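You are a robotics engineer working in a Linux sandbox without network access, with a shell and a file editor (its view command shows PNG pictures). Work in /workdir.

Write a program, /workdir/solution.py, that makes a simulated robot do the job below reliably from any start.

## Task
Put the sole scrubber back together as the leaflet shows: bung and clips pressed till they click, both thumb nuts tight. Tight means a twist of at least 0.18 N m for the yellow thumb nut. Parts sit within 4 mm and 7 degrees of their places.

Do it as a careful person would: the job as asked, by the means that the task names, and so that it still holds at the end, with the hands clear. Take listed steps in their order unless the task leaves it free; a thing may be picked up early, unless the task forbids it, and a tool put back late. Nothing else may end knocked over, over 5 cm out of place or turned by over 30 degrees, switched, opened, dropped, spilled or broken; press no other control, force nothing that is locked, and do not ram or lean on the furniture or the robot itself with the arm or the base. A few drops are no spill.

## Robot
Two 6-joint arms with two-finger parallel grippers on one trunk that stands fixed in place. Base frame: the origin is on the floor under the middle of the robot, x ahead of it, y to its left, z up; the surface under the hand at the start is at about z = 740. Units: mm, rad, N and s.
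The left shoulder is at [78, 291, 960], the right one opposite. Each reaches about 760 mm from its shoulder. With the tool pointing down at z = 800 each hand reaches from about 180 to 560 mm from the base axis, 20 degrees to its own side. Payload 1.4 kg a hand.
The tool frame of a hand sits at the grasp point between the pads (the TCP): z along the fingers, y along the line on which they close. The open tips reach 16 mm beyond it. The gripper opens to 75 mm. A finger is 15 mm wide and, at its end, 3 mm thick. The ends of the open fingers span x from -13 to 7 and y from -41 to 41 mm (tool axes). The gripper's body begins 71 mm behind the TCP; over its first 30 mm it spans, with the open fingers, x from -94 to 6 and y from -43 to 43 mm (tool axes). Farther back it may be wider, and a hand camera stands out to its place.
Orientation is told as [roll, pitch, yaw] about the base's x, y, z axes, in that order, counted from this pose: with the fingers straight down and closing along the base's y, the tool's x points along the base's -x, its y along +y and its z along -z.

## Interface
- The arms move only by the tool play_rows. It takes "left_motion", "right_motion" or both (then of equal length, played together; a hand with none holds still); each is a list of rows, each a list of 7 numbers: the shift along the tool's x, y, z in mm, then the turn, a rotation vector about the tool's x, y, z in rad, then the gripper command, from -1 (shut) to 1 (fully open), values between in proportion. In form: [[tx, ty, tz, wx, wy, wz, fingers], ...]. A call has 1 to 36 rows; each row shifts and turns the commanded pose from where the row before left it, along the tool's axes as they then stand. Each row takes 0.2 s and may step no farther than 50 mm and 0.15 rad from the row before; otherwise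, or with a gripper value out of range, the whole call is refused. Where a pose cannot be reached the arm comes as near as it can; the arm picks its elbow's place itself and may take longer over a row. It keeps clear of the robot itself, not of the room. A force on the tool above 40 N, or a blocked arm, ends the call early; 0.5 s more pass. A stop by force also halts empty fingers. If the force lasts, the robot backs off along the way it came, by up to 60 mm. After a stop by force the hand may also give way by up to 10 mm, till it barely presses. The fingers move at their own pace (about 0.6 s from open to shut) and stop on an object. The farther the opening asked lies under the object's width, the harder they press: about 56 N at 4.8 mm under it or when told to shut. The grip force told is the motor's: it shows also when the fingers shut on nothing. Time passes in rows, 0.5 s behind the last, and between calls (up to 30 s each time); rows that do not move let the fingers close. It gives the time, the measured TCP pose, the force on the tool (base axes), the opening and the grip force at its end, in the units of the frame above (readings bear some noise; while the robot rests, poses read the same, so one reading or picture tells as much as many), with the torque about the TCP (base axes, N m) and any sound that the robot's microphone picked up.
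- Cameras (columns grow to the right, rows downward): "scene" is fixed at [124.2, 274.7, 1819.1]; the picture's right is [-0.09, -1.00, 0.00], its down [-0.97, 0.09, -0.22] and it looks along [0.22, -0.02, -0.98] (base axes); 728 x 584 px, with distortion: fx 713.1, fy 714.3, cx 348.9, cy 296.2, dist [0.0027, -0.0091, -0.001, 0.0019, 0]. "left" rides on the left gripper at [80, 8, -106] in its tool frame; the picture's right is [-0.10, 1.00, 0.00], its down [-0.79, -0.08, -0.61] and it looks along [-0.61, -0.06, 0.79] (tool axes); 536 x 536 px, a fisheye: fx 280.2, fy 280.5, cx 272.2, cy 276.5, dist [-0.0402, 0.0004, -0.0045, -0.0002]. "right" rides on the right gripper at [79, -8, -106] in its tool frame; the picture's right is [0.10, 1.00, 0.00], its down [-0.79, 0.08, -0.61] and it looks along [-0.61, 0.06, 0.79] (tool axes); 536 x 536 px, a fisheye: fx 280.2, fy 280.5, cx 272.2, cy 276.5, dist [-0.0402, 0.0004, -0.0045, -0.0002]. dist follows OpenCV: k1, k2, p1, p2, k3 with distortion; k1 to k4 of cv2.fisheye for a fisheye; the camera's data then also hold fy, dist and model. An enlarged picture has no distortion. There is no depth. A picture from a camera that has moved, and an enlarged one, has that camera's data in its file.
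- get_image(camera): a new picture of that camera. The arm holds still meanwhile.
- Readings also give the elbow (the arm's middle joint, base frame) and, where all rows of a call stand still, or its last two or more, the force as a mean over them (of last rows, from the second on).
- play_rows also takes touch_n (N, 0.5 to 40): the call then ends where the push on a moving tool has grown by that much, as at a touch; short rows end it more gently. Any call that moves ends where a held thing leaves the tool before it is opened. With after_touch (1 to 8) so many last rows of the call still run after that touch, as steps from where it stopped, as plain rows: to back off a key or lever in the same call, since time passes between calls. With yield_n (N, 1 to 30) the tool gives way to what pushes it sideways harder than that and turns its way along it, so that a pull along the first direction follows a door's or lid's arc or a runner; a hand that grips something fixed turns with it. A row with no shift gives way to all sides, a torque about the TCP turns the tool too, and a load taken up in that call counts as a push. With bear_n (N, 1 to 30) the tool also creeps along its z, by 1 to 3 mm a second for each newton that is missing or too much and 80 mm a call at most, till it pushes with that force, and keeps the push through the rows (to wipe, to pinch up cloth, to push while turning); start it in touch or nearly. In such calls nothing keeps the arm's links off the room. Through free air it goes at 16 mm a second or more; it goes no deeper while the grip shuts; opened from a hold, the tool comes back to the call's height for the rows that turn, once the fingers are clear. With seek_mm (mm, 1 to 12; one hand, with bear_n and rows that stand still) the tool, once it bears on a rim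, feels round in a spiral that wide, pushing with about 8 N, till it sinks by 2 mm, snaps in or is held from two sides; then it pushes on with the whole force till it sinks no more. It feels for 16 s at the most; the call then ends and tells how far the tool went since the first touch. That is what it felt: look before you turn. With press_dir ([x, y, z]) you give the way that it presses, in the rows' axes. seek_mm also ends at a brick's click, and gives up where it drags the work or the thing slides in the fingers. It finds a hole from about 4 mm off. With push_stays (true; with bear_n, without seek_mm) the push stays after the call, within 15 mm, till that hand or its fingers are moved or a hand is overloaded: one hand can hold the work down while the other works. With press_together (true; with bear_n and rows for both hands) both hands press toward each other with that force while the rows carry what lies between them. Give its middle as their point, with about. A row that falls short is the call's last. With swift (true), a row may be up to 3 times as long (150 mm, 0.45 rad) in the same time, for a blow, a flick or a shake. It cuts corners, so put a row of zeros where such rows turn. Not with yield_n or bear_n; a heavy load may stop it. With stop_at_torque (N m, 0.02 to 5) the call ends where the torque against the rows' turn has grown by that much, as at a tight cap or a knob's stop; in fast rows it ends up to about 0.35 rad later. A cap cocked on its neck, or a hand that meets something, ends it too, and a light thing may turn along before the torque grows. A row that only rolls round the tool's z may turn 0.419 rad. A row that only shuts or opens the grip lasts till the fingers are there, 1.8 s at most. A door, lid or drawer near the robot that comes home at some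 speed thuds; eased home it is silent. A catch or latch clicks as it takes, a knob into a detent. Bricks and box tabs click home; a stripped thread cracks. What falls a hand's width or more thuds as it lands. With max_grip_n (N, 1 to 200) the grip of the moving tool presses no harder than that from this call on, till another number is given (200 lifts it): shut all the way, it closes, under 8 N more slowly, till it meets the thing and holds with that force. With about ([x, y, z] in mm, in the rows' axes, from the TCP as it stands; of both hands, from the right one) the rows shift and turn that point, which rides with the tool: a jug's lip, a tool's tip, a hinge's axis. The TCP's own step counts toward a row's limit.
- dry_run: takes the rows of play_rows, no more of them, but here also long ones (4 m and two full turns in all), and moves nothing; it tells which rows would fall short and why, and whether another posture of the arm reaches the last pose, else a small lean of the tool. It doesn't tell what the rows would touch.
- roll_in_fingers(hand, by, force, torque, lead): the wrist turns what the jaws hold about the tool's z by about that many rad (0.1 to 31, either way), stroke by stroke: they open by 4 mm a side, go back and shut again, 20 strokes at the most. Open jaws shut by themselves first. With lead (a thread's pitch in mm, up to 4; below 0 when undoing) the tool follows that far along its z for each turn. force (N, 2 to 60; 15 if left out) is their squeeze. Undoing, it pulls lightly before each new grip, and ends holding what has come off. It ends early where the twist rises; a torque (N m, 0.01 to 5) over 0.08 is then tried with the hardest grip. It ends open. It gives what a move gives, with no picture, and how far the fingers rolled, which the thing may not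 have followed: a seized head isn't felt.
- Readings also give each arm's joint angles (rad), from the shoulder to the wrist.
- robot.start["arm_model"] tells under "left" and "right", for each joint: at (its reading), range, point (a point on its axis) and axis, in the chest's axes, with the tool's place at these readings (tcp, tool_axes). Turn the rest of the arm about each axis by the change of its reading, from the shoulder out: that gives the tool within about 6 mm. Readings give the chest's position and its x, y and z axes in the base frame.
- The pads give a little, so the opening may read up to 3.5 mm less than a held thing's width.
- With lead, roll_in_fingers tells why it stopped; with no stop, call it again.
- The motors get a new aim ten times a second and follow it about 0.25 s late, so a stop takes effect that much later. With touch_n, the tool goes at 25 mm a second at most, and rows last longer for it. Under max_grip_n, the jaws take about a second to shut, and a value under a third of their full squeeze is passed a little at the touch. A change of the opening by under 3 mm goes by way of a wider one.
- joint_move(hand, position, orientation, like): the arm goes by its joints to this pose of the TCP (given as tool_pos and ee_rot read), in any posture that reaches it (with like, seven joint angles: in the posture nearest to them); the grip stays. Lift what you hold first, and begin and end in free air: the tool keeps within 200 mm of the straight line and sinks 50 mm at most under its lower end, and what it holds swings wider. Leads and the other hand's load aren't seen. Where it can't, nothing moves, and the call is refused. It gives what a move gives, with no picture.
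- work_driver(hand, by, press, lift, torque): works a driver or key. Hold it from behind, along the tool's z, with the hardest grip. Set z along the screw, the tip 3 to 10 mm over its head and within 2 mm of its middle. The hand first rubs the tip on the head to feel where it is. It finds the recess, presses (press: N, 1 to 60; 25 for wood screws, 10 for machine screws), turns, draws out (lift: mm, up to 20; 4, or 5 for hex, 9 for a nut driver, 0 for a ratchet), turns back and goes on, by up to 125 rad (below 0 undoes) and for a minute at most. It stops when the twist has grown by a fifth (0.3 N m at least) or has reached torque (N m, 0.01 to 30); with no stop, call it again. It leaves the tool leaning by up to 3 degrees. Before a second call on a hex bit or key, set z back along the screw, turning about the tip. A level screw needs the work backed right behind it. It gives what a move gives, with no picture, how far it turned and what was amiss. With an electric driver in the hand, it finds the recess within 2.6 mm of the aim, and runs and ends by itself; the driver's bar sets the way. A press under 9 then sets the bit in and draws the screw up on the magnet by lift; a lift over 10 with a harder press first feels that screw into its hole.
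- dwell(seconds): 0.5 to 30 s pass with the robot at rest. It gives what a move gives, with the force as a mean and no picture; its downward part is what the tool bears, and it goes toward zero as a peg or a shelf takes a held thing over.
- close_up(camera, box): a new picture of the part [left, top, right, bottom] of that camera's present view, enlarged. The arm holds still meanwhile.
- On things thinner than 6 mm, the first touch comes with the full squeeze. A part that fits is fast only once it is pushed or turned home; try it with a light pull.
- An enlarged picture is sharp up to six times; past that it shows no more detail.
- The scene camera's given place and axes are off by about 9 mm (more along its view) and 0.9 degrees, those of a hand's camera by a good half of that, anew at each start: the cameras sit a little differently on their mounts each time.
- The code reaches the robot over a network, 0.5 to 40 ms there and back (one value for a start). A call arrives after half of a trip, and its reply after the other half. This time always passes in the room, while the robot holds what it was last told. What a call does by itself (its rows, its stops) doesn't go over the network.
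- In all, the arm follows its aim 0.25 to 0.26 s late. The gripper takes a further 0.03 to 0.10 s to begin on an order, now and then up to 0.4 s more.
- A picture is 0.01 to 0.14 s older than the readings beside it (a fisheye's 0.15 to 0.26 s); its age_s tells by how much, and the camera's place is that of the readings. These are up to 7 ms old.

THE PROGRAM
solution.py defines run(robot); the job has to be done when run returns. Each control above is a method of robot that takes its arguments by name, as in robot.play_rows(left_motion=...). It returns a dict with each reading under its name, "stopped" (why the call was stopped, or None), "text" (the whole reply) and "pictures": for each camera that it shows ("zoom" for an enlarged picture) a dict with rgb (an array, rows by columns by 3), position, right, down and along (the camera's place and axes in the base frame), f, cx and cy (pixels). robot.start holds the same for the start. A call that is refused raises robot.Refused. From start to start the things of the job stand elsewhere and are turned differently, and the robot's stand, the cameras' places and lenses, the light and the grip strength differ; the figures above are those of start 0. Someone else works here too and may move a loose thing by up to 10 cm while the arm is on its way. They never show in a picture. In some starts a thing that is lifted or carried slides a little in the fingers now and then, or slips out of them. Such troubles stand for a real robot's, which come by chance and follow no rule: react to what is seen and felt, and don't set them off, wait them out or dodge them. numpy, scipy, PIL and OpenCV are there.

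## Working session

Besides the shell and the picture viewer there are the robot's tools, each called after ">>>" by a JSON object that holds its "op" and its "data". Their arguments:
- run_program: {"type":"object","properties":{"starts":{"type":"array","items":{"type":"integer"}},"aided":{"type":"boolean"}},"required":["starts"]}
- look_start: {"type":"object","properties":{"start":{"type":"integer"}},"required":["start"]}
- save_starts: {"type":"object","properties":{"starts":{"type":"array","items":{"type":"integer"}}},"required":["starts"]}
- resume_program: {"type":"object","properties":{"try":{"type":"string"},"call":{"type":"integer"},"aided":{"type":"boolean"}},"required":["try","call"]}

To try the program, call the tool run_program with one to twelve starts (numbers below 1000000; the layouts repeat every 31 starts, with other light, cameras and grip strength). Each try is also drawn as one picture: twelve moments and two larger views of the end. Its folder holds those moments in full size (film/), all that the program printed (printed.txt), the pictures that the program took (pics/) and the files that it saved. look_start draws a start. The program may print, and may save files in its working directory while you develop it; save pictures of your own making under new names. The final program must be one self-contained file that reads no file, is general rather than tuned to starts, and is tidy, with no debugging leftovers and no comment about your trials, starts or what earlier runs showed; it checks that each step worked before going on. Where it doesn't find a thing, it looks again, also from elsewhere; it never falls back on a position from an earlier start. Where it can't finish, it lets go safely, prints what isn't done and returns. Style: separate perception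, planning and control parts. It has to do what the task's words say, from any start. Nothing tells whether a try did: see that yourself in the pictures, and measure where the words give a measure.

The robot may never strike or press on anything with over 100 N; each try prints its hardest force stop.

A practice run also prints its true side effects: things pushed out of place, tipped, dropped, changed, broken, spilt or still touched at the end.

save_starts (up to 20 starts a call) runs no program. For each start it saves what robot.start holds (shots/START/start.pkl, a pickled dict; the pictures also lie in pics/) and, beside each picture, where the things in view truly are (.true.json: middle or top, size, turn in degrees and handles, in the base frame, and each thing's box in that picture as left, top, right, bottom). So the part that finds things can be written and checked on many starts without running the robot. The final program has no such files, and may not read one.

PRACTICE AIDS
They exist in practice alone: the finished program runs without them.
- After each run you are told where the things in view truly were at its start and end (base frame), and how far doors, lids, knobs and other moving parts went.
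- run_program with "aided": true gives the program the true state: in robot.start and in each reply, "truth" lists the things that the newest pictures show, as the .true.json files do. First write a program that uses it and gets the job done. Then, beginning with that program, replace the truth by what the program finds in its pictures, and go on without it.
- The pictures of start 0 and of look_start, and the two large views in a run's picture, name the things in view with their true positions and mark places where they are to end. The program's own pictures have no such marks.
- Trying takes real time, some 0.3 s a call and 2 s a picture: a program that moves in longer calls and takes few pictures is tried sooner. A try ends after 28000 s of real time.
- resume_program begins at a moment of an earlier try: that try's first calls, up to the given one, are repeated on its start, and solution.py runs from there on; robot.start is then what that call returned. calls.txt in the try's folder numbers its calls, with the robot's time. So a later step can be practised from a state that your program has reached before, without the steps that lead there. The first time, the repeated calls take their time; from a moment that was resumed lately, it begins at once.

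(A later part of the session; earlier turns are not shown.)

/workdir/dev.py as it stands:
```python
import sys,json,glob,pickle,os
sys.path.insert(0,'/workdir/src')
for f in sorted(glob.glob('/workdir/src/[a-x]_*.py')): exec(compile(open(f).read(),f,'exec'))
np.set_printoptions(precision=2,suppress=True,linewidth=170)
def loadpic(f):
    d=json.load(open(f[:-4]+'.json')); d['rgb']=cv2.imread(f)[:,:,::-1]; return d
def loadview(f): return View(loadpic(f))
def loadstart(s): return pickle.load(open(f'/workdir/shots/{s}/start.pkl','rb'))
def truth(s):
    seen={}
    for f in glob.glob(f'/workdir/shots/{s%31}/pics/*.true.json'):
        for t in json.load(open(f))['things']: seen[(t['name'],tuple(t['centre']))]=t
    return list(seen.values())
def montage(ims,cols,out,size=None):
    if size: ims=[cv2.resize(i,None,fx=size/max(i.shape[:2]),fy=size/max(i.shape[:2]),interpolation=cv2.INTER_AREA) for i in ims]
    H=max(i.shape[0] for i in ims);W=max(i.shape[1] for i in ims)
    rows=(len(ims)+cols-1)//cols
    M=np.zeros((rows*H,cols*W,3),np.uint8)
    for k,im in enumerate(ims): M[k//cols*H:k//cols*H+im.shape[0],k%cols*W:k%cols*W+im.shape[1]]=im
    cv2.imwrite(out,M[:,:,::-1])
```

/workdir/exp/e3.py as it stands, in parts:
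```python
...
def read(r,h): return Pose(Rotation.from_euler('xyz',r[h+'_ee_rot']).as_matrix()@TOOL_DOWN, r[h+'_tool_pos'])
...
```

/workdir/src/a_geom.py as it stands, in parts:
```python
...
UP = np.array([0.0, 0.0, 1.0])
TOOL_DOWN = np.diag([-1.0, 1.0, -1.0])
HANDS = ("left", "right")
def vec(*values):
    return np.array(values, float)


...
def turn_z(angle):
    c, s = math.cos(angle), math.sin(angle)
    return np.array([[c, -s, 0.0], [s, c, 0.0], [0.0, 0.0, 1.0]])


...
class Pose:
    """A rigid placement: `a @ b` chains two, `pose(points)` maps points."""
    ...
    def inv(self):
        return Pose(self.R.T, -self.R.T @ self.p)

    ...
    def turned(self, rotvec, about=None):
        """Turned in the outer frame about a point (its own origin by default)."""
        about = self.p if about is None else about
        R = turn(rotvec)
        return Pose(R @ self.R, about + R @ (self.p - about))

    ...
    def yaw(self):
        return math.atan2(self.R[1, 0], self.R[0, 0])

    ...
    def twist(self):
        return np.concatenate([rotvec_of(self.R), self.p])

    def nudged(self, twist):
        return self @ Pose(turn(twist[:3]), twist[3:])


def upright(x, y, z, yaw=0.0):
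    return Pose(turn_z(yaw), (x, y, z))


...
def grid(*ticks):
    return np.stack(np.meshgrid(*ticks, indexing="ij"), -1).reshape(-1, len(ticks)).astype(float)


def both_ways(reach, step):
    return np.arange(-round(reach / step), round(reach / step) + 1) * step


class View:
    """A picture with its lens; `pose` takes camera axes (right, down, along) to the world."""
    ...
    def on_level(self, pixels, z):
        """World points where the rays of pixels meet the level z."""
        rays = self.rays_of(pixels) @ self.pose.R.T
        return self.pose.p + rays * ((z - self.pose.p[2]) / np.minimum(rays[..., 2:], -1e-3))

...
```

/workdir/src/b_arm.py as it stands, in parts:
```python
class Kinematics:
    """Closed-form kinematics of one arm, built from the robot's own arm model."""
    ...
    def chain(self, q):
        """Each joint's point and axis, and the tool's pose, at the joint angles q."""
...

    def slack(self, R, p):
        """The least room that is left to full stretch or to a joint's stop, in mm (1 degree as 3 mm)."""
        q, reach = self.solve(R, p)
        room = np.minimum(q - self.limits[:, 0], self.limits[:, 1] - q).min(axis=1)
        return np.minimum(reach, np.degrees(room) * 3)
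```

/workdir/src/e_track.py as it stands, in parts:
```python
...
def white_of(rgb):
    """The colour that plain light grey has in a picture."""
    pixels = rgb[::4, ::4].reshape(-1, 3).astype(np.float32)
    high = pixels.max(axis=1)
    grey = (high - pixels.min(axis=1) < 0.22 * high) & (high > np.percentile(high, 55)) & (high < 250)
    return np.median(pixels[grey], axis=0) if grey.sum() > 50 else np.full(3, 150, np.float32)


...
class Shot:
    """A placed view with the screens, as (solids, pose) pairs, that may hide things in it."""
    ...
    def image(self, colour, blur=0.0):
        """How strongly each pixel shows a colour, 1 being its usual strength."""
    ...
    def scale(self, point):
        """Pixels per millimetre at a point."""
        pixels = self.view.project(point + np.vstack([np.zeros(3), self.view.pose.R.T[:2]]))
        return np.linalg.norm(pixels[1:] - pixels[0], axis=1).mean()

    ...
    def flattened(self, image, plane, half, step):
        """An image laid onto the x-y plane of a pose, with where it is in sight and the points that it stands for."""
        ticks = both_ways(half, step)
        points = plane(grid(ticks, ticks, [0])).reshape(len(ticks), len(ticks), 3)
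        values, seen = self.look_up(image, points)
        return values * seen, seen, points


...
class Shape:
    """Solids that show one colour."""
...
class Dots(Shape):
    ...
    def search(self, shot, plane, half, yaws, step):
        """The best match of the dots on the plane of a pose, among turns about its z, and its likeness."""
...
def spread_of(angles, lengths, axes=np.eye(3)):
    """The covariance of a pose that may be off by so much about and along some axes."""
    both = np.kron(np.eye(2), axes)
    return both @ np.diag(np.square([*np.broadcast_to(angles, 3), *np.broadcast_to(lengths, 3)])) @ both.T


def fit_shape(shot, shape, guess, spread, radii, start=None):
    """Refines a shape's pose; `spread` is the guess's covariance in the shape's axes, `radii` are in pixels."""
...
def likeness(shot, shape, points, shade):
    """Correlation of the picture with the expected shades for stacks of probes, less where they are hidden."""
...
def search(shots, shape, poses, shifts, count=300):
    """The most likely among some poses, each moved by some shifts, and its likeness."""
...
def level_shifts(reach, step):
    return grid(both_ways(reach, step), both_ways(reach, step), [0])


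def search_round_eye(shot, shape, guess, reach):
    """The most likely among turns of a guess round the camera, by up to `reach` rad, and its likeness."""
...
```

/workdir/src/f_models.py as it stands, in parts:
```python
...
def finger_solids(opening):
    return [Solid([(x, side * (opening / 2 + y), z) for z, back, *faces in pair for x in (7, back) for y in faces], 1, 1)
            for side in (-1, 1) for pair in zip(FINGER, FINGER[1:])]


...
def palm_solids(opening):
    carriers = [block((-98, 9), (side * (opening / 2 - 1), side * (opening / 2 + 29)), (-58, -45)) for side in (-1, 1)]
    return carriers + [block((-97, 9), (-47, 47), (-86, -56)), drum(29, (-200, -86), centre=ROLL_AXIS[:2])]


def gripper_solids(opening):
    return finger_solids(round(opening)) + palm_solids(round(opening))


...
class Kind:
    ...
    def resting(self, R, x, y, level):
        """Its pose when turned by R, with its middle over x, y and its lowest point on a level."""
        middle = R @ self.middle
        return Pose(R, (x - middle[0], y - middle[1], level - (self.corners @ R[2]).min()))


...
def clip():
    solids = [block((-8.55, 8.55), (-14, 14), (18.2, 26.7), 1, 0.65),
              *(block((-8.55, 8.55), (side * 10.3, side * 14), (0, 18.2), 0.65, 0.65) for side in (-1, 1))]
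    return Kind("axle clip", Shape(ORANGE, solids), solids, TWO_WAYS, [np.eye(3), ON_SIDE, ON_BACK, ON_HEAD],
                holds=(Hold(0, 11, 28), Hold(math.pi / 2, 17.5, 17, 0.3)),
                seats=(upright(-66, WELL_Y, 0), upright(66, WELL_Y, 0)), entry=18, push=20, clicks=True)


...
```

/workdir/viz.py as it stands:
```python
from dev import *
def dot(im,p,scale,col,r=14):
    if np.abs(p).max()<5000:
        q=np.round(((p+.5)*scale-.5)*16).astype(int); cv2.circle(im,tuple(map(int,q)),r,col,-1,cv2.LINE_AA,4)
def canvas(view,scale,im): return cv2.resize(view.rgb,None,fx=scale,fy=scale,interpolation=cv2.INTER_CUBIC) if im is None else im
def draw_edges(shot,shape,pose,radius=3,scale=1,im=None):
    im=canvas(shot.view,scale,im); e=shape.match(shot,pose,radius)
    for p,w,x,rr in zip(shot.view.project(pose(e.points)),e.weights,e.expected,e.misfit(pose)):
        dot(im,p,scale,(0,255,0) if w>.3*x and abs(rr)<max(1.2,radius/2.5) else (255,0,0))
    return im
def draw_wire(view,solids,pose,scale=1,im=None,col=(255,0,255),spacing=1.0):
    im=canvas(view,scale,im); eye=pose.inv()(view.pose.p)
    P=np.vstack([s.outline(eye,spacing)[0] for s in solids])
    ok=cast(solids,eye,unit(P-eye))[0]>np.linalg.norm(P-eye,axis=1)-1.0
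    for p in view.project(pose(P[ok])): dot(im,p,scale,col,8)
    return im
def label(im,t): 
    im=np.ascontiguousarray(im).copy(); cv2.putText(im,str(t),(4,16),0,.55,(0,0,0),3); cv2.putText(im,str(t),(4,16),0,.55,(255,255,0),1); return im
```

```bash
cd /workdir && cat > src/g_calib.py <<'E'


# =============================================================================
# Perception: where the hands and cameras truly are
# =============================================================================


def read_pose(reply, hand):
    return Pose(Rotation.from_euler("xyz", reply[hand + "_ee_rot"]).as_matrix() @ TOOL_DOWN, reply[hand + "_tool_pos"])


@dataclass
class Capture:
    """A hand camera's picture with the arm's joints and opening at that moment."""
    hand: str
    joints: np.ndarray
    opening: float
    picture: dict
    white: np.ndarray


class Calibration:
    """A Kalman filter for the scrubber's place (x, y, z, yaw) and for each arm's joint and camera errors."""

    JOINT_ERRORS = {"left": slice(4, 10), "right": slice(16, 22)}
    CAMERA_ERRORS = {"left": slice(10, 16), "right": slice(22, 28)}
    CAMERA_SPREAD = spread_of(0.009, 7.0)

    def __init__(self, start):
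        self.arms = {hand: Kinematics(start, hand) for hand in HANDS}
        self.mounts = {hand: read_pose(start, hand).inv() @ View(start["pictures"][hand]).pose for hand in HANDS}
        self.state = np.zeros(28)
        self.state[2] = TABLE_HEIGHT - TABLE
        self.covariance = np.diag(np.square([50, 50, 3, 0.1] + ([0.035] * 6 + [0] * 6) * 2))
        for hand in HANDS:
            self.covariance[self.CAMERA_ERRORS[hand], self.CAMERA_ERRORS[hand]] = self.CAMERA_SPREAD

    def stand(self, state=None):
        """The robot's base frame in the work frame."""
        return upright(*(self.state if state is None else state)[:4]).inv()

    def tool(self, hand, joints, state=None):
        state = self.state if state is None else state
        return self.stand(state) @ self.arms[hand].chain(joints + state[self.JOINT_ERRORS[hand]])[2]

    def camera(self, hand, joints, state=None):
        error = (self.state if state is None else state)[self.CAMERA_ERRORS[hand]]
        return self.tool(hand, joints, state) @ Pose().nudged(error).inv() @ self.mounts[hand]

    def solve(self, hand, tools):
        """The joint readings that truly give these tool poses, and the slack left at each."""
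        stand, arm = self.stand().inv(), self.arms[hand]
        joints, reach = arm.solve(stand.R @ np.array([tool.R for tool in tools]), stand([tool.p for tool in tools]))
        joints = joints - self.state[self.JOINT_ERRORS[hand]]
        return joints, np.minimum(reach, arm.room(joints))

    def shot(self, capture):
        view = View(capture.picture)
        view.pose = self.camera(capture.hand, capture.joints)
        return Shot(view, capture.white, [(gripper_solids(capture.opening), self.tool(capture.hand, capture.joints)),
                                          (TRUNK, self.stand())])

    def moved(self, hand, travel):
        """The joints' errors change a little with the way that they travel."""
        errors = self.JOINT_ERRORS[hand]
        self.covariance[errors, errors] += np.diag(np.minimum(travel / 0.5, 1) * 0.0012 ** 2)

    def set_camera(self, hand, fingers):
        """Takes the camera's error from a fit of the fingers in the tool's frame."""
        errors = self.CAMERA_ERRORS[hand]
        self.state[errors] = fingers.pose.twist
        self.covariance[errors, errors] = fingers.covariance + spread_of(0.002, 0.5)

    def set_scrubber(self, pose):
        """Moves the work frame to a first guess of the scrubber's pose."""
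        placed = self.stand().inv() @ pose
        self.state[[0, 1, 3]] = *placed.p[:2], placed.yaw

    def observe(self, capture, scrubber):
        """Learns from a fit of the scrubber in a capture's shot, unless it disagrees with all that is known."""
        in_camera = self.camera(capture.hand, capture.joints).inv() @ scrubber.pose

        def misfit(state):
            return (self.camera(capture.hand, capture.joints, state) @ in_camera).twist

        noise, state = scrubber.covariance + spread_of(0.0015, 0.25), self.state
        for _ in range(3):
            error = misfit(state)
            slopes = np.stack([(misfit(state + step) - error) / 1e-4 for step in np.eye(28) * 1e-4], 1)
            error += slopes @ (self.state - state)
            doubt = np.linalg.inv(slopes @ self.covariance @ slopes.T + noise)
            gain = self.covariance @ slopes.T @ doubt
            state = self.state - gain @ error
        self.last = misfit(self.state), error @ doubt @ error  #DEV
        if error @ doubt @ error > 80:
            return False
        self.state, self.covariance = state, self.covariance - gain @ slopes @ self.covariance
        self.covariance = (self.covariance + self.covariance.T) / 2
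        return True

    def doubt(self, capture):
        """By how many rad the scrubber may lie off its expected place in a capture."""
        camera = self.camera(capture.hand, capture.joints)
        slopes = np.stack([(camera @ self.camera(capture.hand, capture.joints, self.state + step).inv()).twist / 1e-4
                           for step in np.eye(28) * 1e-4], 1)
        spread = np.diag(slopes @ self.covariance @ slopes.T)
        return math.sqrt(spread[:3].sum() / 4 + spread[3:].sum() / (camera.p @ camera.p))


def fit_fingers(calibration, captures):
    """Fits the open fingers in the tool's frame, on what stays dark through several captures."""
    view = View(captures[0].picture)
    view.pose = calibration.mounts[captures[0].hand]
    light = np.max([capture.picture["rgb"] / capture.white for capture in captures], axis=0)
    view.rgb = np.clip(light * 200, 0, 255).astype(np.uint8)
    shot = Shot(view, np.full(3, 200, np.float32))
    fingers = Shape(DARK, finger_solids(WIDE_OPEN) + palm_solids(WIDE_OPEN)[:3])
    shifts = grid(both_ways(9, 1.5), both_ways(9, 1.5), both_ways(18, 2)) @ view.pose.R.T
    start, _ = search([shot], fingers, [Pose()], shifts, 1500)
    return fit_shape(shot, fingers, Pose(), Calibration.CAMERA_SPREAD, (8, 6, 4, 3, 3), start)
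E
cat > src/h_find.py <<'E'


# =============================================================================
# Perception: finding things
# =============================================================================


@dataclass(eq=False)
class Thing:
    """Something that was seen: how well it matched its kind, and in how many pixels per millimetre."""
    kind: Kind
    pose: Pose
    score: float
    detail: float

    @property
    def middle(self):
        return self.pose(self.kind.middle)


def peaks(shot, colour, level, size, count):
    """Places on a level where a patch of about that size stands out in a colour, the clearest first."""
    step = max(size / 8, 3.0)
    values, seen, points = shot.flattened(shot.image(colour, 1), upright(*shot.eye[:2], level), 720, step)
    inner, outer = (cv2.GaussianBlur(values.astype(np.float32), (0, 0), share * size / step) for share in (0.3, 0.8))
    cover = cv2.GaussianBlur(seen.astype(np.float32), (0, 0), 0.8 * size / step)
    standout = (inner - outer / np.maximum(cover, 0.3)) * seen
    rows, columns = np.nonzero((standout == ndimage.maximum_filter(standout, round(size / step))) & (standout > 0.08))
    return points[rows, columns][np.argsort(-standout[rows, columns])[:count]]


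def find_scrubber(shot):
    """A first guess of the scrubber's pose, with its studs away from the origin, and its likeness."""
    best = Pose(), -1.0
    for x, y, _ in peaks(shot, TEAL, -15, 220, 2):
        poses = [upright(x, y, 0, math.atan2(y, x) - math.pi / 2 + yaw) for yaw in both_ways(1.4, 0.14)]
        pose, _ = search([shot], SCRUBBER, poses, level_shifts(72, 12), 400)
        found = search([shot], SCRUBBER, [pose.turned(UP * yaw) for yaw in both_ways(0.1, 0.05)], level_shifts(12, 4), 900)
        best = max(best, found, key=lambda pair: pair[1])
    return best


def fit_scrubber(shot, guess, doubt):
    """Fits the scrubber, which may lie `doubt` rad off a guess as the camera sees it."""
    start, radii = guess, (10, 6, 4, 3)
    if doubt > 0.015:
        start, radii = search_round_eye(shot, SCRUBBER, guess, min(2.5 * doubt, 0.16))[0], (16, 10, 6, 4, 3)
    return fit_shape(shot, SCRUBBER, start, spread_of(0.06, 15.0), radii)


def find_leaflet(shots):
    """The leaflet's pose behind the scrubber, and its likeness."""
    poses = [upright(0, 0, TABLE, yaw) @ SHEET for yaw in both_ways(0.1, 0.1)]
    shifts = grid(both_ways(500, 14), np.arange(60, 260, 14), [0])
    ranked = sorted(((search([shot], LEAFLET, poses, shifts, 250), shot) for shot in shots), key=lambda pair: -pair[0][1])
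    (pose, _), best = ranked[0][0], [shot for _, shot in ranked[:3]]
    pose, score = search(best, LEAFLET, [pose.turned(UP * yaw) for yaw in both_ways(0.1, 0.02)], level_shifts(21, 3), 600)
    return pose @ SHEET.inv(), score


def rest_poses(kind, rest, place, level, step):
    """The poses in which a thing may rest one way at a place, about every `step` rad of yaw."""
    axis_up = abs(rest[2, 2]) > 0.5
    if axis_up and kind.alike is ROUND:
        yaws = [0.0]
    else:
        yaws = np.arange(0, math.pi if axis_up or rest is ON_SIDE and kind is CLIP and False else 2 * math.pi, step)
    return [kind.resting(turn_z(yaw) @ rest, *place[:2], level) for yaw in yaws]


def identify(shot, kind, place, level, reach):
    """The likeliest way for a thing of a kind to rest within reach of a place, as a Thing."""
    size, best = kind.shape.size, None
    step = max(size / 16, reach / 6)
    for rest in kind.rests:
        pose, _ = search([shot], kind.shape, rest_poses(kind, rest, place, level, 0.26), level_shifts(reach, step), 200)
        turns = [0.0] if kind.alike is ROUND and abs(rest[2, 2]) > 0.5 else both_ways(0.17, 0.085)
        poses = [pose.turned(UP * yaw, pose(kind.middle)) for yaw in turns]
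        pose, score = search([shot], kind.shape, poses, level_shifts(step, step / 3), 600)
        if best is None or score > best.score + (0.04 if best.pose.lean < 0.1 else 0):
            best = Thing(kind, pose, score, shot.scale(pose.p))
        if best.score > 0.88 or best.score < 0.3:
            break
    return best


def spot(shot, kind, level_at):
    """All that looks like a kind of thing in a shot; `level_at` tells how high the ground lies at a place."""
    if kind is SIEVE:
        below = upright(*shot.view.on_level(shot.view.centre * (1, 0.7), TABLE))
        pose, score = kind.shape.search(shot, below, 450, np.arange(0, math.pi, 0.07), 1.5)
        return [Thing(kind, pose, min(score / 0.7, 1), shot.scale(pose.p))]
    size = np.median(kind.shape.high - kind.shape.low)
    height = kind.resting(np.eye(3), 0, 0, TABLE)(kind.middle)[2] if kind is not BOTTLE else TABLE + 60
    return [identify(shot, kind, place, level_at(place), 0.4 * kind.shape.size)
            for place in peaks(shot, kind.shape.colour, height, size, len(kind.seats) + 3)]
E
python3 - <<'E'
s=open('/workdir/src/b_arm.py').read()
i=s.index('    def slack')
s=s[:i]+'''    def room(self, q):
        """How far the nearest joint is from its stop, counting a degree as 3 mm."""
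        return np.degrees(np.minimum(q - self.limits[:, 0], self.limits[:, 1] - q).min(axis=-1)) * 3

    def joints_of(self, pose):
        return self.solve(pose.R[None], pose.p[None])[0][0]
'''
open('/workdir/src/b_arm.py','w').write(s)
E
cat > t14.py <<'E'
from viz import *
import time
def caps(log,cal):
    out=[]
    for l in log:
        h=l['hand']
        if h=='scene' or l['tag'].endswith('_z'): continue
        out.append(Capture(h,cal.arms[h].joints_of(read_pose(l['r'],h)),75,l['pic'],white_of(l['pic']['rgb'])))
    return out
if __name__=='__main__':
  ims=[]
  for s in (4,8,10,21):
    D=pickle.load(open(f'runs/006_start{s}/log.pkl','rb')); cal=Calibration(D['start']); C=caps(D['log'],cal)
    st=[Capture(h,cal.arms[h].joints_of(read_pose(D['start'],h)),75,D['start']['pictures'][h],white_of(D['start']['pictures'][h]['rgb'])) for h in HANDS]
    for h in HANDS:
        t=time.time(); f=fit_fingers(cal,[c for c in st+C if c.hand==h][:5]); cal.set_camera(h,f); print(s,h,round(f.share,2),np.degrees(f.pose.twist[:3]),f.pose.p,np.sqrt(np.diag(f.covariance))[3:],round(time.time()-t,2))
    t=time.time(); F=[find_scrubber(cal.shot(c)) for c in st+C[:2]]; print([(p.p[:2].round(),round(p.yaw,2),round(sc,2)) for p,sc in F],time.time()-t)
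    cal.set_scrubber(max(F,key=lambda a:a[1])[0])
    for i,c in enumerate(st+C[:5]+C[16:21]):
        t=time.time(); d=cal.doubt(c); f=fit_scrubber(cal.shot(c),Pose(),d); ok=f.share>.5 and cal.observe(c,f)
        print('  ',c.hand,round(d,3),round(f.share,2),round(f.amount),ok,np.degrees(f.pose.twist[:3]),f.pose.p,round(cal.last[1],1) if ok else '',round(time.time()-t,2))
    print(cal.state[:4],np.degrees(cal.state[4:10]),np.degrees(cal.state[16:22]))
    shots=[cal.shot(c) for c in st+C[:2]+C[16:18]]
    t=time.time(); Lf,sc=find_leaflet(shots); print('leaflet',Lf.p,np.degrees(Lf.yaw),sc,time.time()-t, (cal.stand().inv()@Lf)(vec(0,72,0)),[t['centre'] for t in truth(s) if t['name']=='leaflet'])
    pickle.dump((cal.state,cal.covariance,Lf.R,Lf.p),open(f'tmp/cal{s}.pkl','wb'))
    ims+=[draw_wire(sh.view,LEAFLET.solids,Lf@SHEET,im=draw_edges(sh,SCRUBBER,Pose())) for sh in shots[:3:2]]
  montage(ims,4,'tmp/a.png',450)
E
python3 t14.py
```

```text
4 left 1.0 [-0.21 -0.04  0.18] [-1.39  2.92  4.47] [0.27 0.24 0.63] 1.13
4 right 0.93 [-0.03 -0.12  0.02] [-0.43 -2.77 -0.33] [0.29 0.23 0.54] 0.77
[(array([410.,  43.]), -1.57, np.float64(0.89)), (array([406.,  33.]), -1.53, np.float64(0.87)), (array([414.,  49.]), -1.56, np.float64(0.87)), (array([413.,  44.]), -1.58, np.float64(0.9))] 2.1959216594696045
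   left 0.214 0.94 223 True [-2.36  0.85  0.04] [ 1.05 -1.38 -3.19] 1.6 0.32
   right 0.111 0.97 238 True [-1.85 -1.22  2.01] [  2.48 -19.89  -6.08] 1.4 0.34
   left 0.019 0.95 259 True [-0.23  0.56  0.67] [-5.22  4.57  0.04] 16.5 0.31
   left 0.006 0.98 280 True [-0.03 -0.45 -0.28] [ 2.48 -2.37  2.99] 53.0 0.09
   left 0.004 0.97 219 True [-1.2  -0.14 -0.17] [-1.57 -4.72  2.09] 75.4 0.08
   left 0.006 0.96 174 True [-1.08 -1.12 -0.17] [2.45 0.49 2.65] 13.8 0.09
   left 0.003 0.97 239 True [-1.04 -0.31 -0.05] [-0.17 -0.17  1.05] 13.3 0.09
   right 0.013 1.0 308 True [ 0.11  0.53 -0.14] [-2.11  2.93  3.88] 19.3 0.09
   right 0.005 0.99 321 True [-0.39  0.5  -0.35] [-1.15  1.28 -2.15] 35.1 0.08
   right 0.007 0.99 172 True [-1.05  1.14 -0.13] [-2.83 -1.59 -3.65] 43.0 0.08
   right 0.005 1.0 193 True [-0.88  1.   -0.24] [ 0.48 -0.23 -1.59] 12.8 0.08
   right 0.003 0.99 299 True [-0.43  0.11  0.05] [-0.64 -1.39  1.16] 8.4 0.08
[423.47  47.7  810.91  -1.56] [-1.07 -0.23  0.22 -0.52 -0.08 -0.17] [ 0.56  0.89 -1.27 -1.23 -0.45  1.36]
leaflet [-325.12  119.    -68.  ] -2.291831180523293 0.5675710230109732 2.0064284801483154 [611.64 371.57 742.91] [[617.0, 361.0, 883.0]]
8 left 0.93 [ 0.25 -0.07 -0.13] [-6.14 -4.86  5.89] [0.33 0.24 0.7 ] 0.95
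8 right 1.0 [-0.06 -0.29  0.  ] [ 7.95  1.85 -7.19] [0.23 0.23 0.47] 0.67
[(array([454., -20.]), -1.58, np.float64(0.85)), (array([461., -14.]), -1.54, np.float64(0.91)), (array([463., -17.]), -1.62, np.float64(0.92)), (array([460., -12.]), -1.6, np.float64(0.91))] 1.2303836345672607
   left 0.19 0.89 169 True [-2.38 -0.78  0.44] [ 1.98 -5.43 -2.47] 1.8 0.24
   right 0.115 0.99 181 True [-1.15 -1.44  4.03] [ -3.28 -11.86  -4.59] 2.2 0.21
   left 0.023 0.97 309 True [ 0.24 -0.1  -0.41] [-0.59 -0.56 -0.71] 1.5 0.28
   left 0.005 1.0 261 True [-0.75  0.27 -0.02] [-1.12 -1.28  1.73] 6.8 0.09
   left 0.004 0.99 291 True [-0.42  0.03  0.32] [-0.87  2.07 -0.21] 23.7 0.09
   left 0.004 0.97 271 True [-0.04  0.2   0.27] [1.52 0.26 1.42] 16.8 0.09
   left 0.005 0.97 344 True [0.26 0.48 0.51] [-4.12  0.78 -0.7 ] 41.7 0.09
   right 0.02 0.99 284 True [1.2  0.63 0.05] [-3.58  3.33  0.98] 7.1 0.2
   right 0.011 0.97 379 True [ 0.27  0.45 -0.15] [-1.37  2.77  2.27] 8.7 0.06
   right 0.003 0.97 294 True [-0.08  0.37 -0.34] [1.49 0.09 0.34] 14.9 0.06
   right 0.003 0.96 396 True [ 0.12 -0.1   0.09] [ 0.46 -1.83 -1.07] 22.1 0.07
   right 0.004 1.0 100 True [ 0.35  0.8  -0.12] [-1.46 -0.3  -1.17] 10.9 0.06
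[478.81 -11.6  806.39  -1.58] [ 0.43  1.14 -0.18 -2.01  1.97  2.18] [-1.09  1.2  -0.89 -0.89 -0.58  1.08]
leaflet [-274.82  113.99  -68.  ] -2.291831180523293 0.5408543347246239 1.9982342720031738 [666.69 259.   738.39] []
10 left 0.98 [-0.05 -0.3   0.1 ] [  5.37   2.07 -12.64] [0.25 0.23 0.48] 0.94
10 right 1.0 [ 0.1  -0.17 -0.13] [ 0.39 -0.07 -1.96] [0.26 0.22 0.54] 0.65
[(array([529.,  80.]), -1.5, np.float64(0.78)), (array([540.,  90.]), -1.59, np.float64(0.85)), (array([524.,  90.]), -1.56, np.float64(0.88)), (array([524.,  76.]), -1.48, np.float64(0.84))] 1.1534433364868164
   left 0.144 0.88 47 True [-1.35 -0.18  1.02] [-7.26  4.87 -2.19] 0.5 0.23
   right 0.089 0.88 113 True [ 1.58  0.   -2.25] [12.24 -0.11  3.35] 1.3 0.22
   left 0.061 0.98 367 True [ 0.21 -1.    0.01] [ 6.76 -3.05  3.56] 2.0 0.23
   left 0.012 0.99 354 True [-0.   -0.3   0.12] [-1.29  1.98  0.82] 11.1 0.06
   left 0.005 0.98 309 True [-0.6  -0.19  0.14] [-1.09 -2.69 -0.11] 19.7 0.06
   left 0.003 0.98 331 True [-0.39 -0.24  0.04] [-0.32 -1.04 -0.12] 11.7 0.06
   left 0.003 0.99 319 True [-0.07 -0.16 -0.11] [ 2.19 -0.37  0.55] 31.1 0.06
   right 0.044 0.99 344 True [-0.18  0.03  0.4 ] [-2.41  2.78  3.78] 4.7 0.22
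   right 0.004 0.98 307 True [-0.2   0.14 -0.21] [1.66 1.47 1.19] 21.1 0.06
   right 0.003 0.99 349 True [-0.05 -0.15 -0.03] [-1.34 -0.73 -0.26] 14.1 0.06
   right 0.004 0.97 241 True [-0.63  0.24 -0.29] [ 1.   -2.12  0.5 ] 15.6 0.06
   right 0.003 0.99 357 True [-0.04 -0.23 -0.07] [ 0.26 -0.11  0.15] 1.6 0.06
[515.24  84.81 810.49  -1.58] [ 0.96 -0.11  0.33 -0.04  0.14 -1.25] [-0.4   0.09  0.02  2.22  0.69 -0.69]
leaflet [-257.06  105.    -68.  ] -1.1459155902616465 0.28243518206618684 1.8144919872283936 [694.7  338.69 742.49] []
21 left 0.99 [-0.03 -0.21  0.07] [-3.7   2.9   3.55] [0.31 0.23 0.62] 0.9
21 right 1.0 [ 0.02 -0.21  0.02] [-3.   0.9  5.5] [0.28 0.22 0.57] 0.7
[(array([420., 121.]), -1.62, np.float64(0.87)), (array([429.,  79.]), -1.85, np.float64(0.62)), (array([415., 123.]), -1.59, np.float64(0.85)), (array([421., 129.]), -1.59, np.float64(0.89))] 1.4168105125427246
   left 0.209 0.97 210 True [ 0.64 -2.37 -1.56] [ 5.69 -4.4   8.87] 1.4 0.26
   right 0.096 0.8 38 True [ 1.61 -1.39  0.21] [ 0.17  1.94 -4.17] 0.5 0.21
   left 0.017 0.99 231 True [-0.55 -1.13 -0.02] [ 3.84  1.97 -0.9 ] 8.6 0.21
   left 0.008 0.99 349 True [ 0.03 -0.81 -0.01] [-2.27  3.8   1.23] 16.3 0.06
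   left 0.003 0.98 355 True [-0.17 -0.24  0.1 ] [-0.81  1.69  1.43] 29.2 0.07
   left 0.004 0.99 346 True [ 0.21 -0.59  0.  ] [3.97 1.99 0.84] 70.7 0.06
   left 0.003 0.99 345 True [-0.39 -0.52 -0.37] [ 1.75 -1.06 -0.1 ] 39.3 0.06
   right 0.048 0.93 314 True [ 0.74 -0.58  5.1 ] [-12.57  31.69  -5.43] 46.6 0.22
   right 0.011 0.49 173 False [-0.58 -1.01 -0.18] [ 1.47 -7.59  1.86]  0.05
   right 0.006 0.98 273 True [-0.74 -0.43  0.11] [6.39 5.14 1.35] 43.4 0.06
   right 0.007 0.96 323 True [-0.56 -0.53 -0.34] [-0.74  2.9   1.21] 25.1 0.06
   right 0.006 0.95 318 True [-0.82 -0.07 -0.57] [ 1.74  1.76 -0.5 ] 31.9 0.06
[407.66 144.23 808.29  -1.56] [ 0.4  -0.06  2.11  0.62  2.53  3.63] [ 0.43  1.03 -0.58  2.   -0.38  0.94]
leaflet [-188.76  108.99  -68.  ] -1.1459155902616462 0.2655963624618477 1.8525958061218262 [587.4  332.74 740.29] [[612.0, 307.0, 883.0]]
```

View /workdir/tmp/a.png

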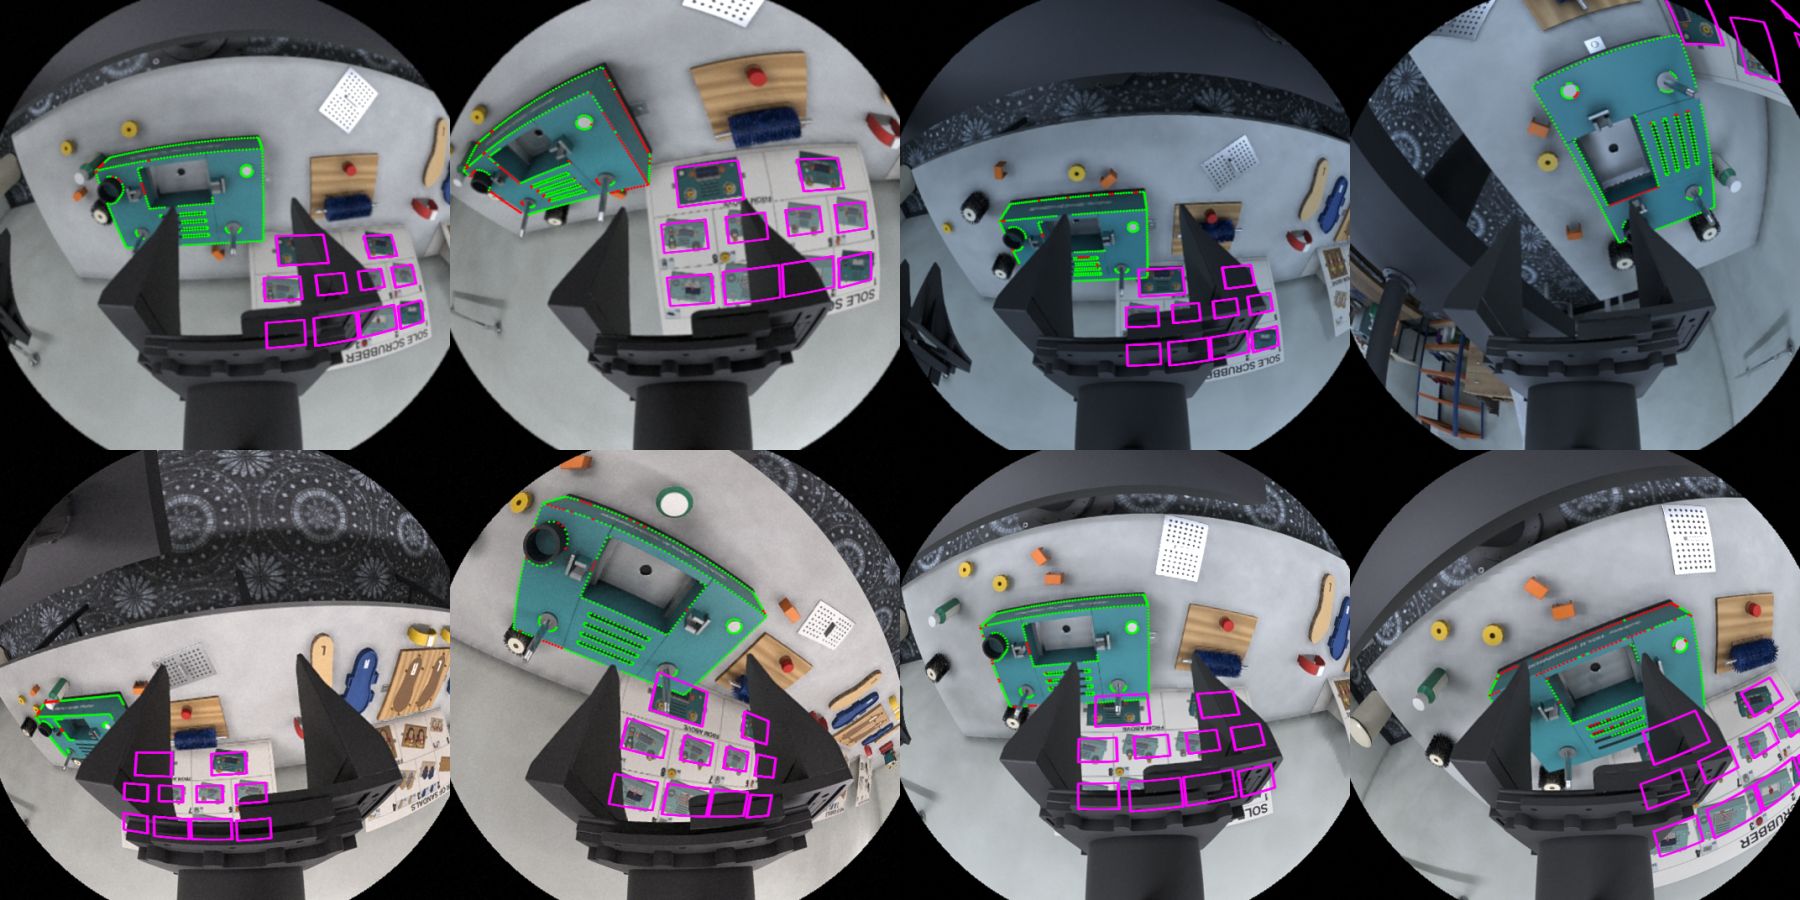

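```bash
cd /workdir && cat > t15.py <<'E'
from t14 import *
from scipy.optimize import least_squares
if not os.path.exists('tmp/obs.pkl'):
  O={}
  for s in (4,8,10,21):
    D=pickle.load(open(f'runs/006_start{s}/log.pkl','rb')); cal=Calibration(D['start']); C=caps(D['log'],cal)
    st=[Capture(h,cal.arms[h].joints_of(read_pose(D['start'],h)),75,D['start']['pictures'][h],white_of(D['start']['pictures'][h]['rgb'])) for h in HANDS]
    Fi={h:fit_fingers(cal,[c for c in st+C if c.hand==h][:8]) for h in HANDS}
    cal.state=pickle.load(open(f'tmp/cal{s}.pkl','rb'))[0]; obs=[]; prev={c.hand:c.joints for c in st}
    for c in C:
        sh=cal.shot(c); f=fit_scrubber(sh,Pose(),.02); P=sh.view.pose.inv()@f.pose
        if f.share>.85: obs.append((c.hand,c.joints,np.sign(c.joints-prev[c.hand]),P.R,P.p,f.covariance))
        prev[c.hand]=c.joints
    O[s]=dict(start={k:v for k,v in D['start'].items()},obs=obs,state=cal.state,F={h:(Fi[h].pose.twist,Fi[h].covariance) for h in HANDS})
  pickle.dump(O,open('tmp/obs.pkl','wb'))
O=pickle.load(open('tmp/obs.pkl','rb'))
def batch(s,feats,fing,show=True,pf=.01):
    o=O[s]; cal=Calibration(o['start']); nf=len(feats)
    def res(x,raw=False):
        r=[]
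        for h,q,d,R,p,cov in o['obs']:
            a=HANDS.index(h); y=x[28+a*6*nf:28+(a+1)*6*nf].reshape(nf,6)
            cam=cal.camera(h,q+sum(y[j]*f(q,d,cal.arms[h]) for j,f in enumerate(feats)),x[:28]); e=(cam@Pose(R,p))
            if raw: t=cal.tool(h,q,x[:28]).p; r.append(np.r_[np.degrees(e.twist[:3]),e(t)-t])
            else: r.append(np.linalg.solve(np.linalg.cholesky(cov+spread_of(.002,.4)),e.twist))
        if raw: return np.array(r)
        pr=[(x[2]-808)/3,*x[4:10]/.035,*x[16:22]/.035,*x[28:]/pf]
        for h in HANDS:
            m=x[cal.CAMERA_ERRORS[h]]
            pr+=list(np.linalg.solve(np.linalg.cholesky(o['F'][h][1]+spread_of(.002,.5)),m-o['F'][h][0]) if fing else m/np.r_[[.012]*3,[7]*3])
        return np.r_[np.ravel(r),pr]
    sol=least_squares(res,np.r_[o['state'],np.zeros(12*nf)],x_scale='jac',max_nfev=8); x=sol.x; r=res(x,True)
    print(s,len(r),'cost',round(2*sol.cost),'rms',np.sqrt((r**2).mean(0)),'z',x[2].round(1))
    if show:
        for a,h in enumerate(HANDS):
            m=x[cal.CAMERA_ERRORS[h]]; f=o['F'][h][0]
            print('   ',h,np.degrees(m[:3]),m[3:],'| fingers',np.degrees(f[:3]),f[3:],'off',np.degrees(x[cal.JOINT_ERRORS[h]]),*np.degrees(x[28+a*6*nf:28+(a+1)*6*nf].reshape(nf,6)))
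if __name__=='__main__':
  for name,feats,fing in (('free',[lambda q,d,k:d],False),('fingers',[lambda q,d,k:d],True),('gain',[lambda q,d,k:d,lambda q,d,k:q-np.r_[0,.8,1.5,1,1.57,0]],True)):
    print(name)
    for s in O: batch(s,feats,fing,name!='fingers')
E
time python3 t15.py
```

```text
free
4 32 cost 195 rms [0.37 0.28 0.15 0.81 0.97 1.14] z 816.2
    left [ 0.04  0.8  -0.01] [-1.4   3.22  8.17] | fingers [-0.22 -0.08  0.14] [-1.37  2.94  4.26] off [-1.15 -0.33 -0.49 -0.49 -0.5   0.11] [-0.18  0.07 -0.05 -0.18 -0.02 -0.05]
    right [ 0.22 -0.59 -0.06] [-0.66 -3.05  3.87] | fingers [-0.02 -0.14  0.  ] [-0.43 -2.78 -0.34] off [ 0.35  0.08 -0.23 -1.7   0.2   0.67] [-0.13 -0.04 -0.04 -0.01 -0.05 -0.03]
8 32 cost 196 rms [0.35 0.2  0.13 0.72 0.79 1.16] z 811.1
    left [ 0.47 -0.09  0.24] [-7.55 -4.1   7.24] | fingers [ 0.14 -0.09 -0.05] [-6.34 -4.85  5.57] off [ 0.24  0.51 -0.71 -0.94  1.66  1.75] [-0.16 -0.06  0.    0.03 -0.16 -0.07]
    right [-0.07  0.14 -0.14] [ 8.35  1.48 -2.46] | fingers [-0.04 -0.29 -0.01] [ 7.95  1.83 -7.26] off [-0.72  0.82 -0.5  -0.89 -0.7   1.1 ] [-0.16 -0.05 -0.02 -0.03 -0.09 -0.03]
10 32 cost 154 rms [0.13 0.09 0.09 0.51 0.47 0.54] z 812.0
    left [-0.15  0.01 -0.18] [ 5.9   1.38 -8.7 ] | fingers [-0.05 -0.31  0.09] [  5.36   2.06 -12.67] off [ 0.65  0.37 -0.21 -0.44  0.19 -1.48] [-0.16 -0.03 -0.03 -0.01 -0.1  -0.06]
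    right [0.29 0.32 0.08] [1.32 0.1  3.31] | fingers [ 0.1  -0.19 -0.12] [ 0.35 -0.06 -1.96] off [-0.6   1.33 -1.16  1.84  0.85 -0.69] [-0.14 -0.01  0.03 -0.01 -0.02 -0.02]
21 32 cost 178 rms [0.28 0.25 0.12 0.68 0.61 0.97] z 814.9
    left [ 0.28 -0.02  0.31] [-3.75  3.58 10.64] | fingers [ 0.02 -0.2   0.06] [-3.75  2.91  3.46] off [ 0.3  -0.15  1.1   0.89  2.23  2.88] [-0.15 -0.17 -0.19 -0.11 -0.04 -0.04]
    right [ 0.17  0.04 -0.07] [-3.41  0.94 10.16] | fingers [ 0.03 -0.26 -0.01] [-3.03  0.9   5.37] off [ 0.11  0.28 -0.1   1.95 -0.13  0.58] [-0.14 -0.1  -0.08 -0.11 -0.08 -0.06]
fingers
4 32 cost 216 rms [0.35 0.29 0.15 0.89 0.98 1.11] z 815.0
8 32 cost 216 rms [0.35 0.2  0.13 0.63 0.82 1.16] z 810.0
10 32 cost 178 rms [0.12 0.09 0.09 0.54 0.47 0.54] z 809.8
21 32 cost 234 rms [0.27 0.26 0.12 0.8  0.64 0.98] z 811.8
gain
4 32 cost 177 rms [0.25 0.31 0.15 0.92 0.82 0.91] z 815.0
    left [-0.01  0.66  0.42] [-1.23  3.26  6.02] | fingers [-0.22 -0.08  0.14] [-1.37  2.94  4.26] off [-1.14 -1.34  0.84 -0.9  -0.46 -0.28] [-0.17  0.02 -0.1  -0.29  0.   -0.02] [ 0.22  0.1  -0.56 -0.27 -0.07 -0.03]
    right [ 0.12 -0.44  0.04] [-0.95 -2.75  0.17] | fingers [-0.02 -0.14  0.  ] [-0.43 -2.78 -0.34] off [ 0.16 -0.23 -0.35 -1.18  0.23  1.06] [-0.14 -0.04 -0.04 -0.01 -0.07 -0.04] [ 0.48  0.17 -0.2  -0.53 -0.45  0.05]
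8 32 cost 144 rms [0.27 0.18 0.11 0.55 0.71 0.94] z 810.2
    left [ 0.44 -0.24  0.04] [-6.51 -4.54  6.69] | fingers [ 0.14 -0.09 -0.05] [-6.34 -4.85  5.57] off [ 0.76 -0.51  0.94 -1.91  1.72  2.15] [-0.13 -0.07  0.    0.04 -0.14 -0.08] [-0.45 -0.08 -0.64 -0.45 -0.22 -0.09]
    right [-0.09  0.18 -0.09] [ 7.8   1.69 -6.71] | fingers [-0.04 -0.29 -0.01] [ 7.95  1.83 -7.26] off [-0.75  0.09 -0.2  -0.46 -0.69  1.25] [-0.16 -0.07 -0.04 -0.02 -0.12 -0.05] [ 0.25 -0.01 -0.41 -0.84 -0.3   0.01]
10 32 cost 145 rms [0.1  0.09 0.08 0.51 0.42 0.44] z 812.1
    left [-0.07  0.08  0.06] [  5.46   1.67 -12.25] | fingers [-0.05 -0.31  0.09] [  5.36   2.06 -12.67] off [ 0.77 -0.27 -0.01  0.1   0.17 -1.65] [-0.14 -0.04 -0.01  0.02 -0.11 -0.06] [ 0.05  0.27 -0.28 -0.67 -0.31  0.  ]
    right [ 0.18  0.46 -0.05] [ 0.65  0.19 -1.43] | fingers [ 0.1  -0.19 -0.12] [ 0.35 -0.06 -1.96] off [-0.21  0.61 -1.07  2.53  0.85 -0.6 ] [-0.14 -0.01  0.03 -0.01 -0.02 -0.03] [-0.29  0.2  -0.15 -0.43 -0.71  0.02]
21 32 cost 140 rms [0.22 0.22 0.12 0.69 0.61 0.78] z 812.8
    left [ 0.13 -0.11  0.18] [-3.51  3.28  4.27] | fingers [ 0.02 -0.2   0.06] [-3.75  2.91  3.46] off [ 0.21 -1.14  1.81  1.48  2.4   3.29] [-0.14 -0.14 -0.15 -0.1  -0.06 -0.05] [ 0.07  0.48 -0.48 -1.14 -0.3   0.02]
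    right [0.15 0.09 0.  ] [-3.55  1.03  6.28] | fingers [ 0.03 -0.26 -0.01] [-3.03  0.9   5.37] off [ 0.51  0.2  -0.5   2.31 -0.11  0.7 ] [-0.16 -0.09 -0.05 -0.06 -0.1  -0.05] [ 0.04 -0.14 -0.38 -0.76 -0.42 -0.  ]
real	1m9.868s
user	1m10.306s
sys	0m4.234s
```

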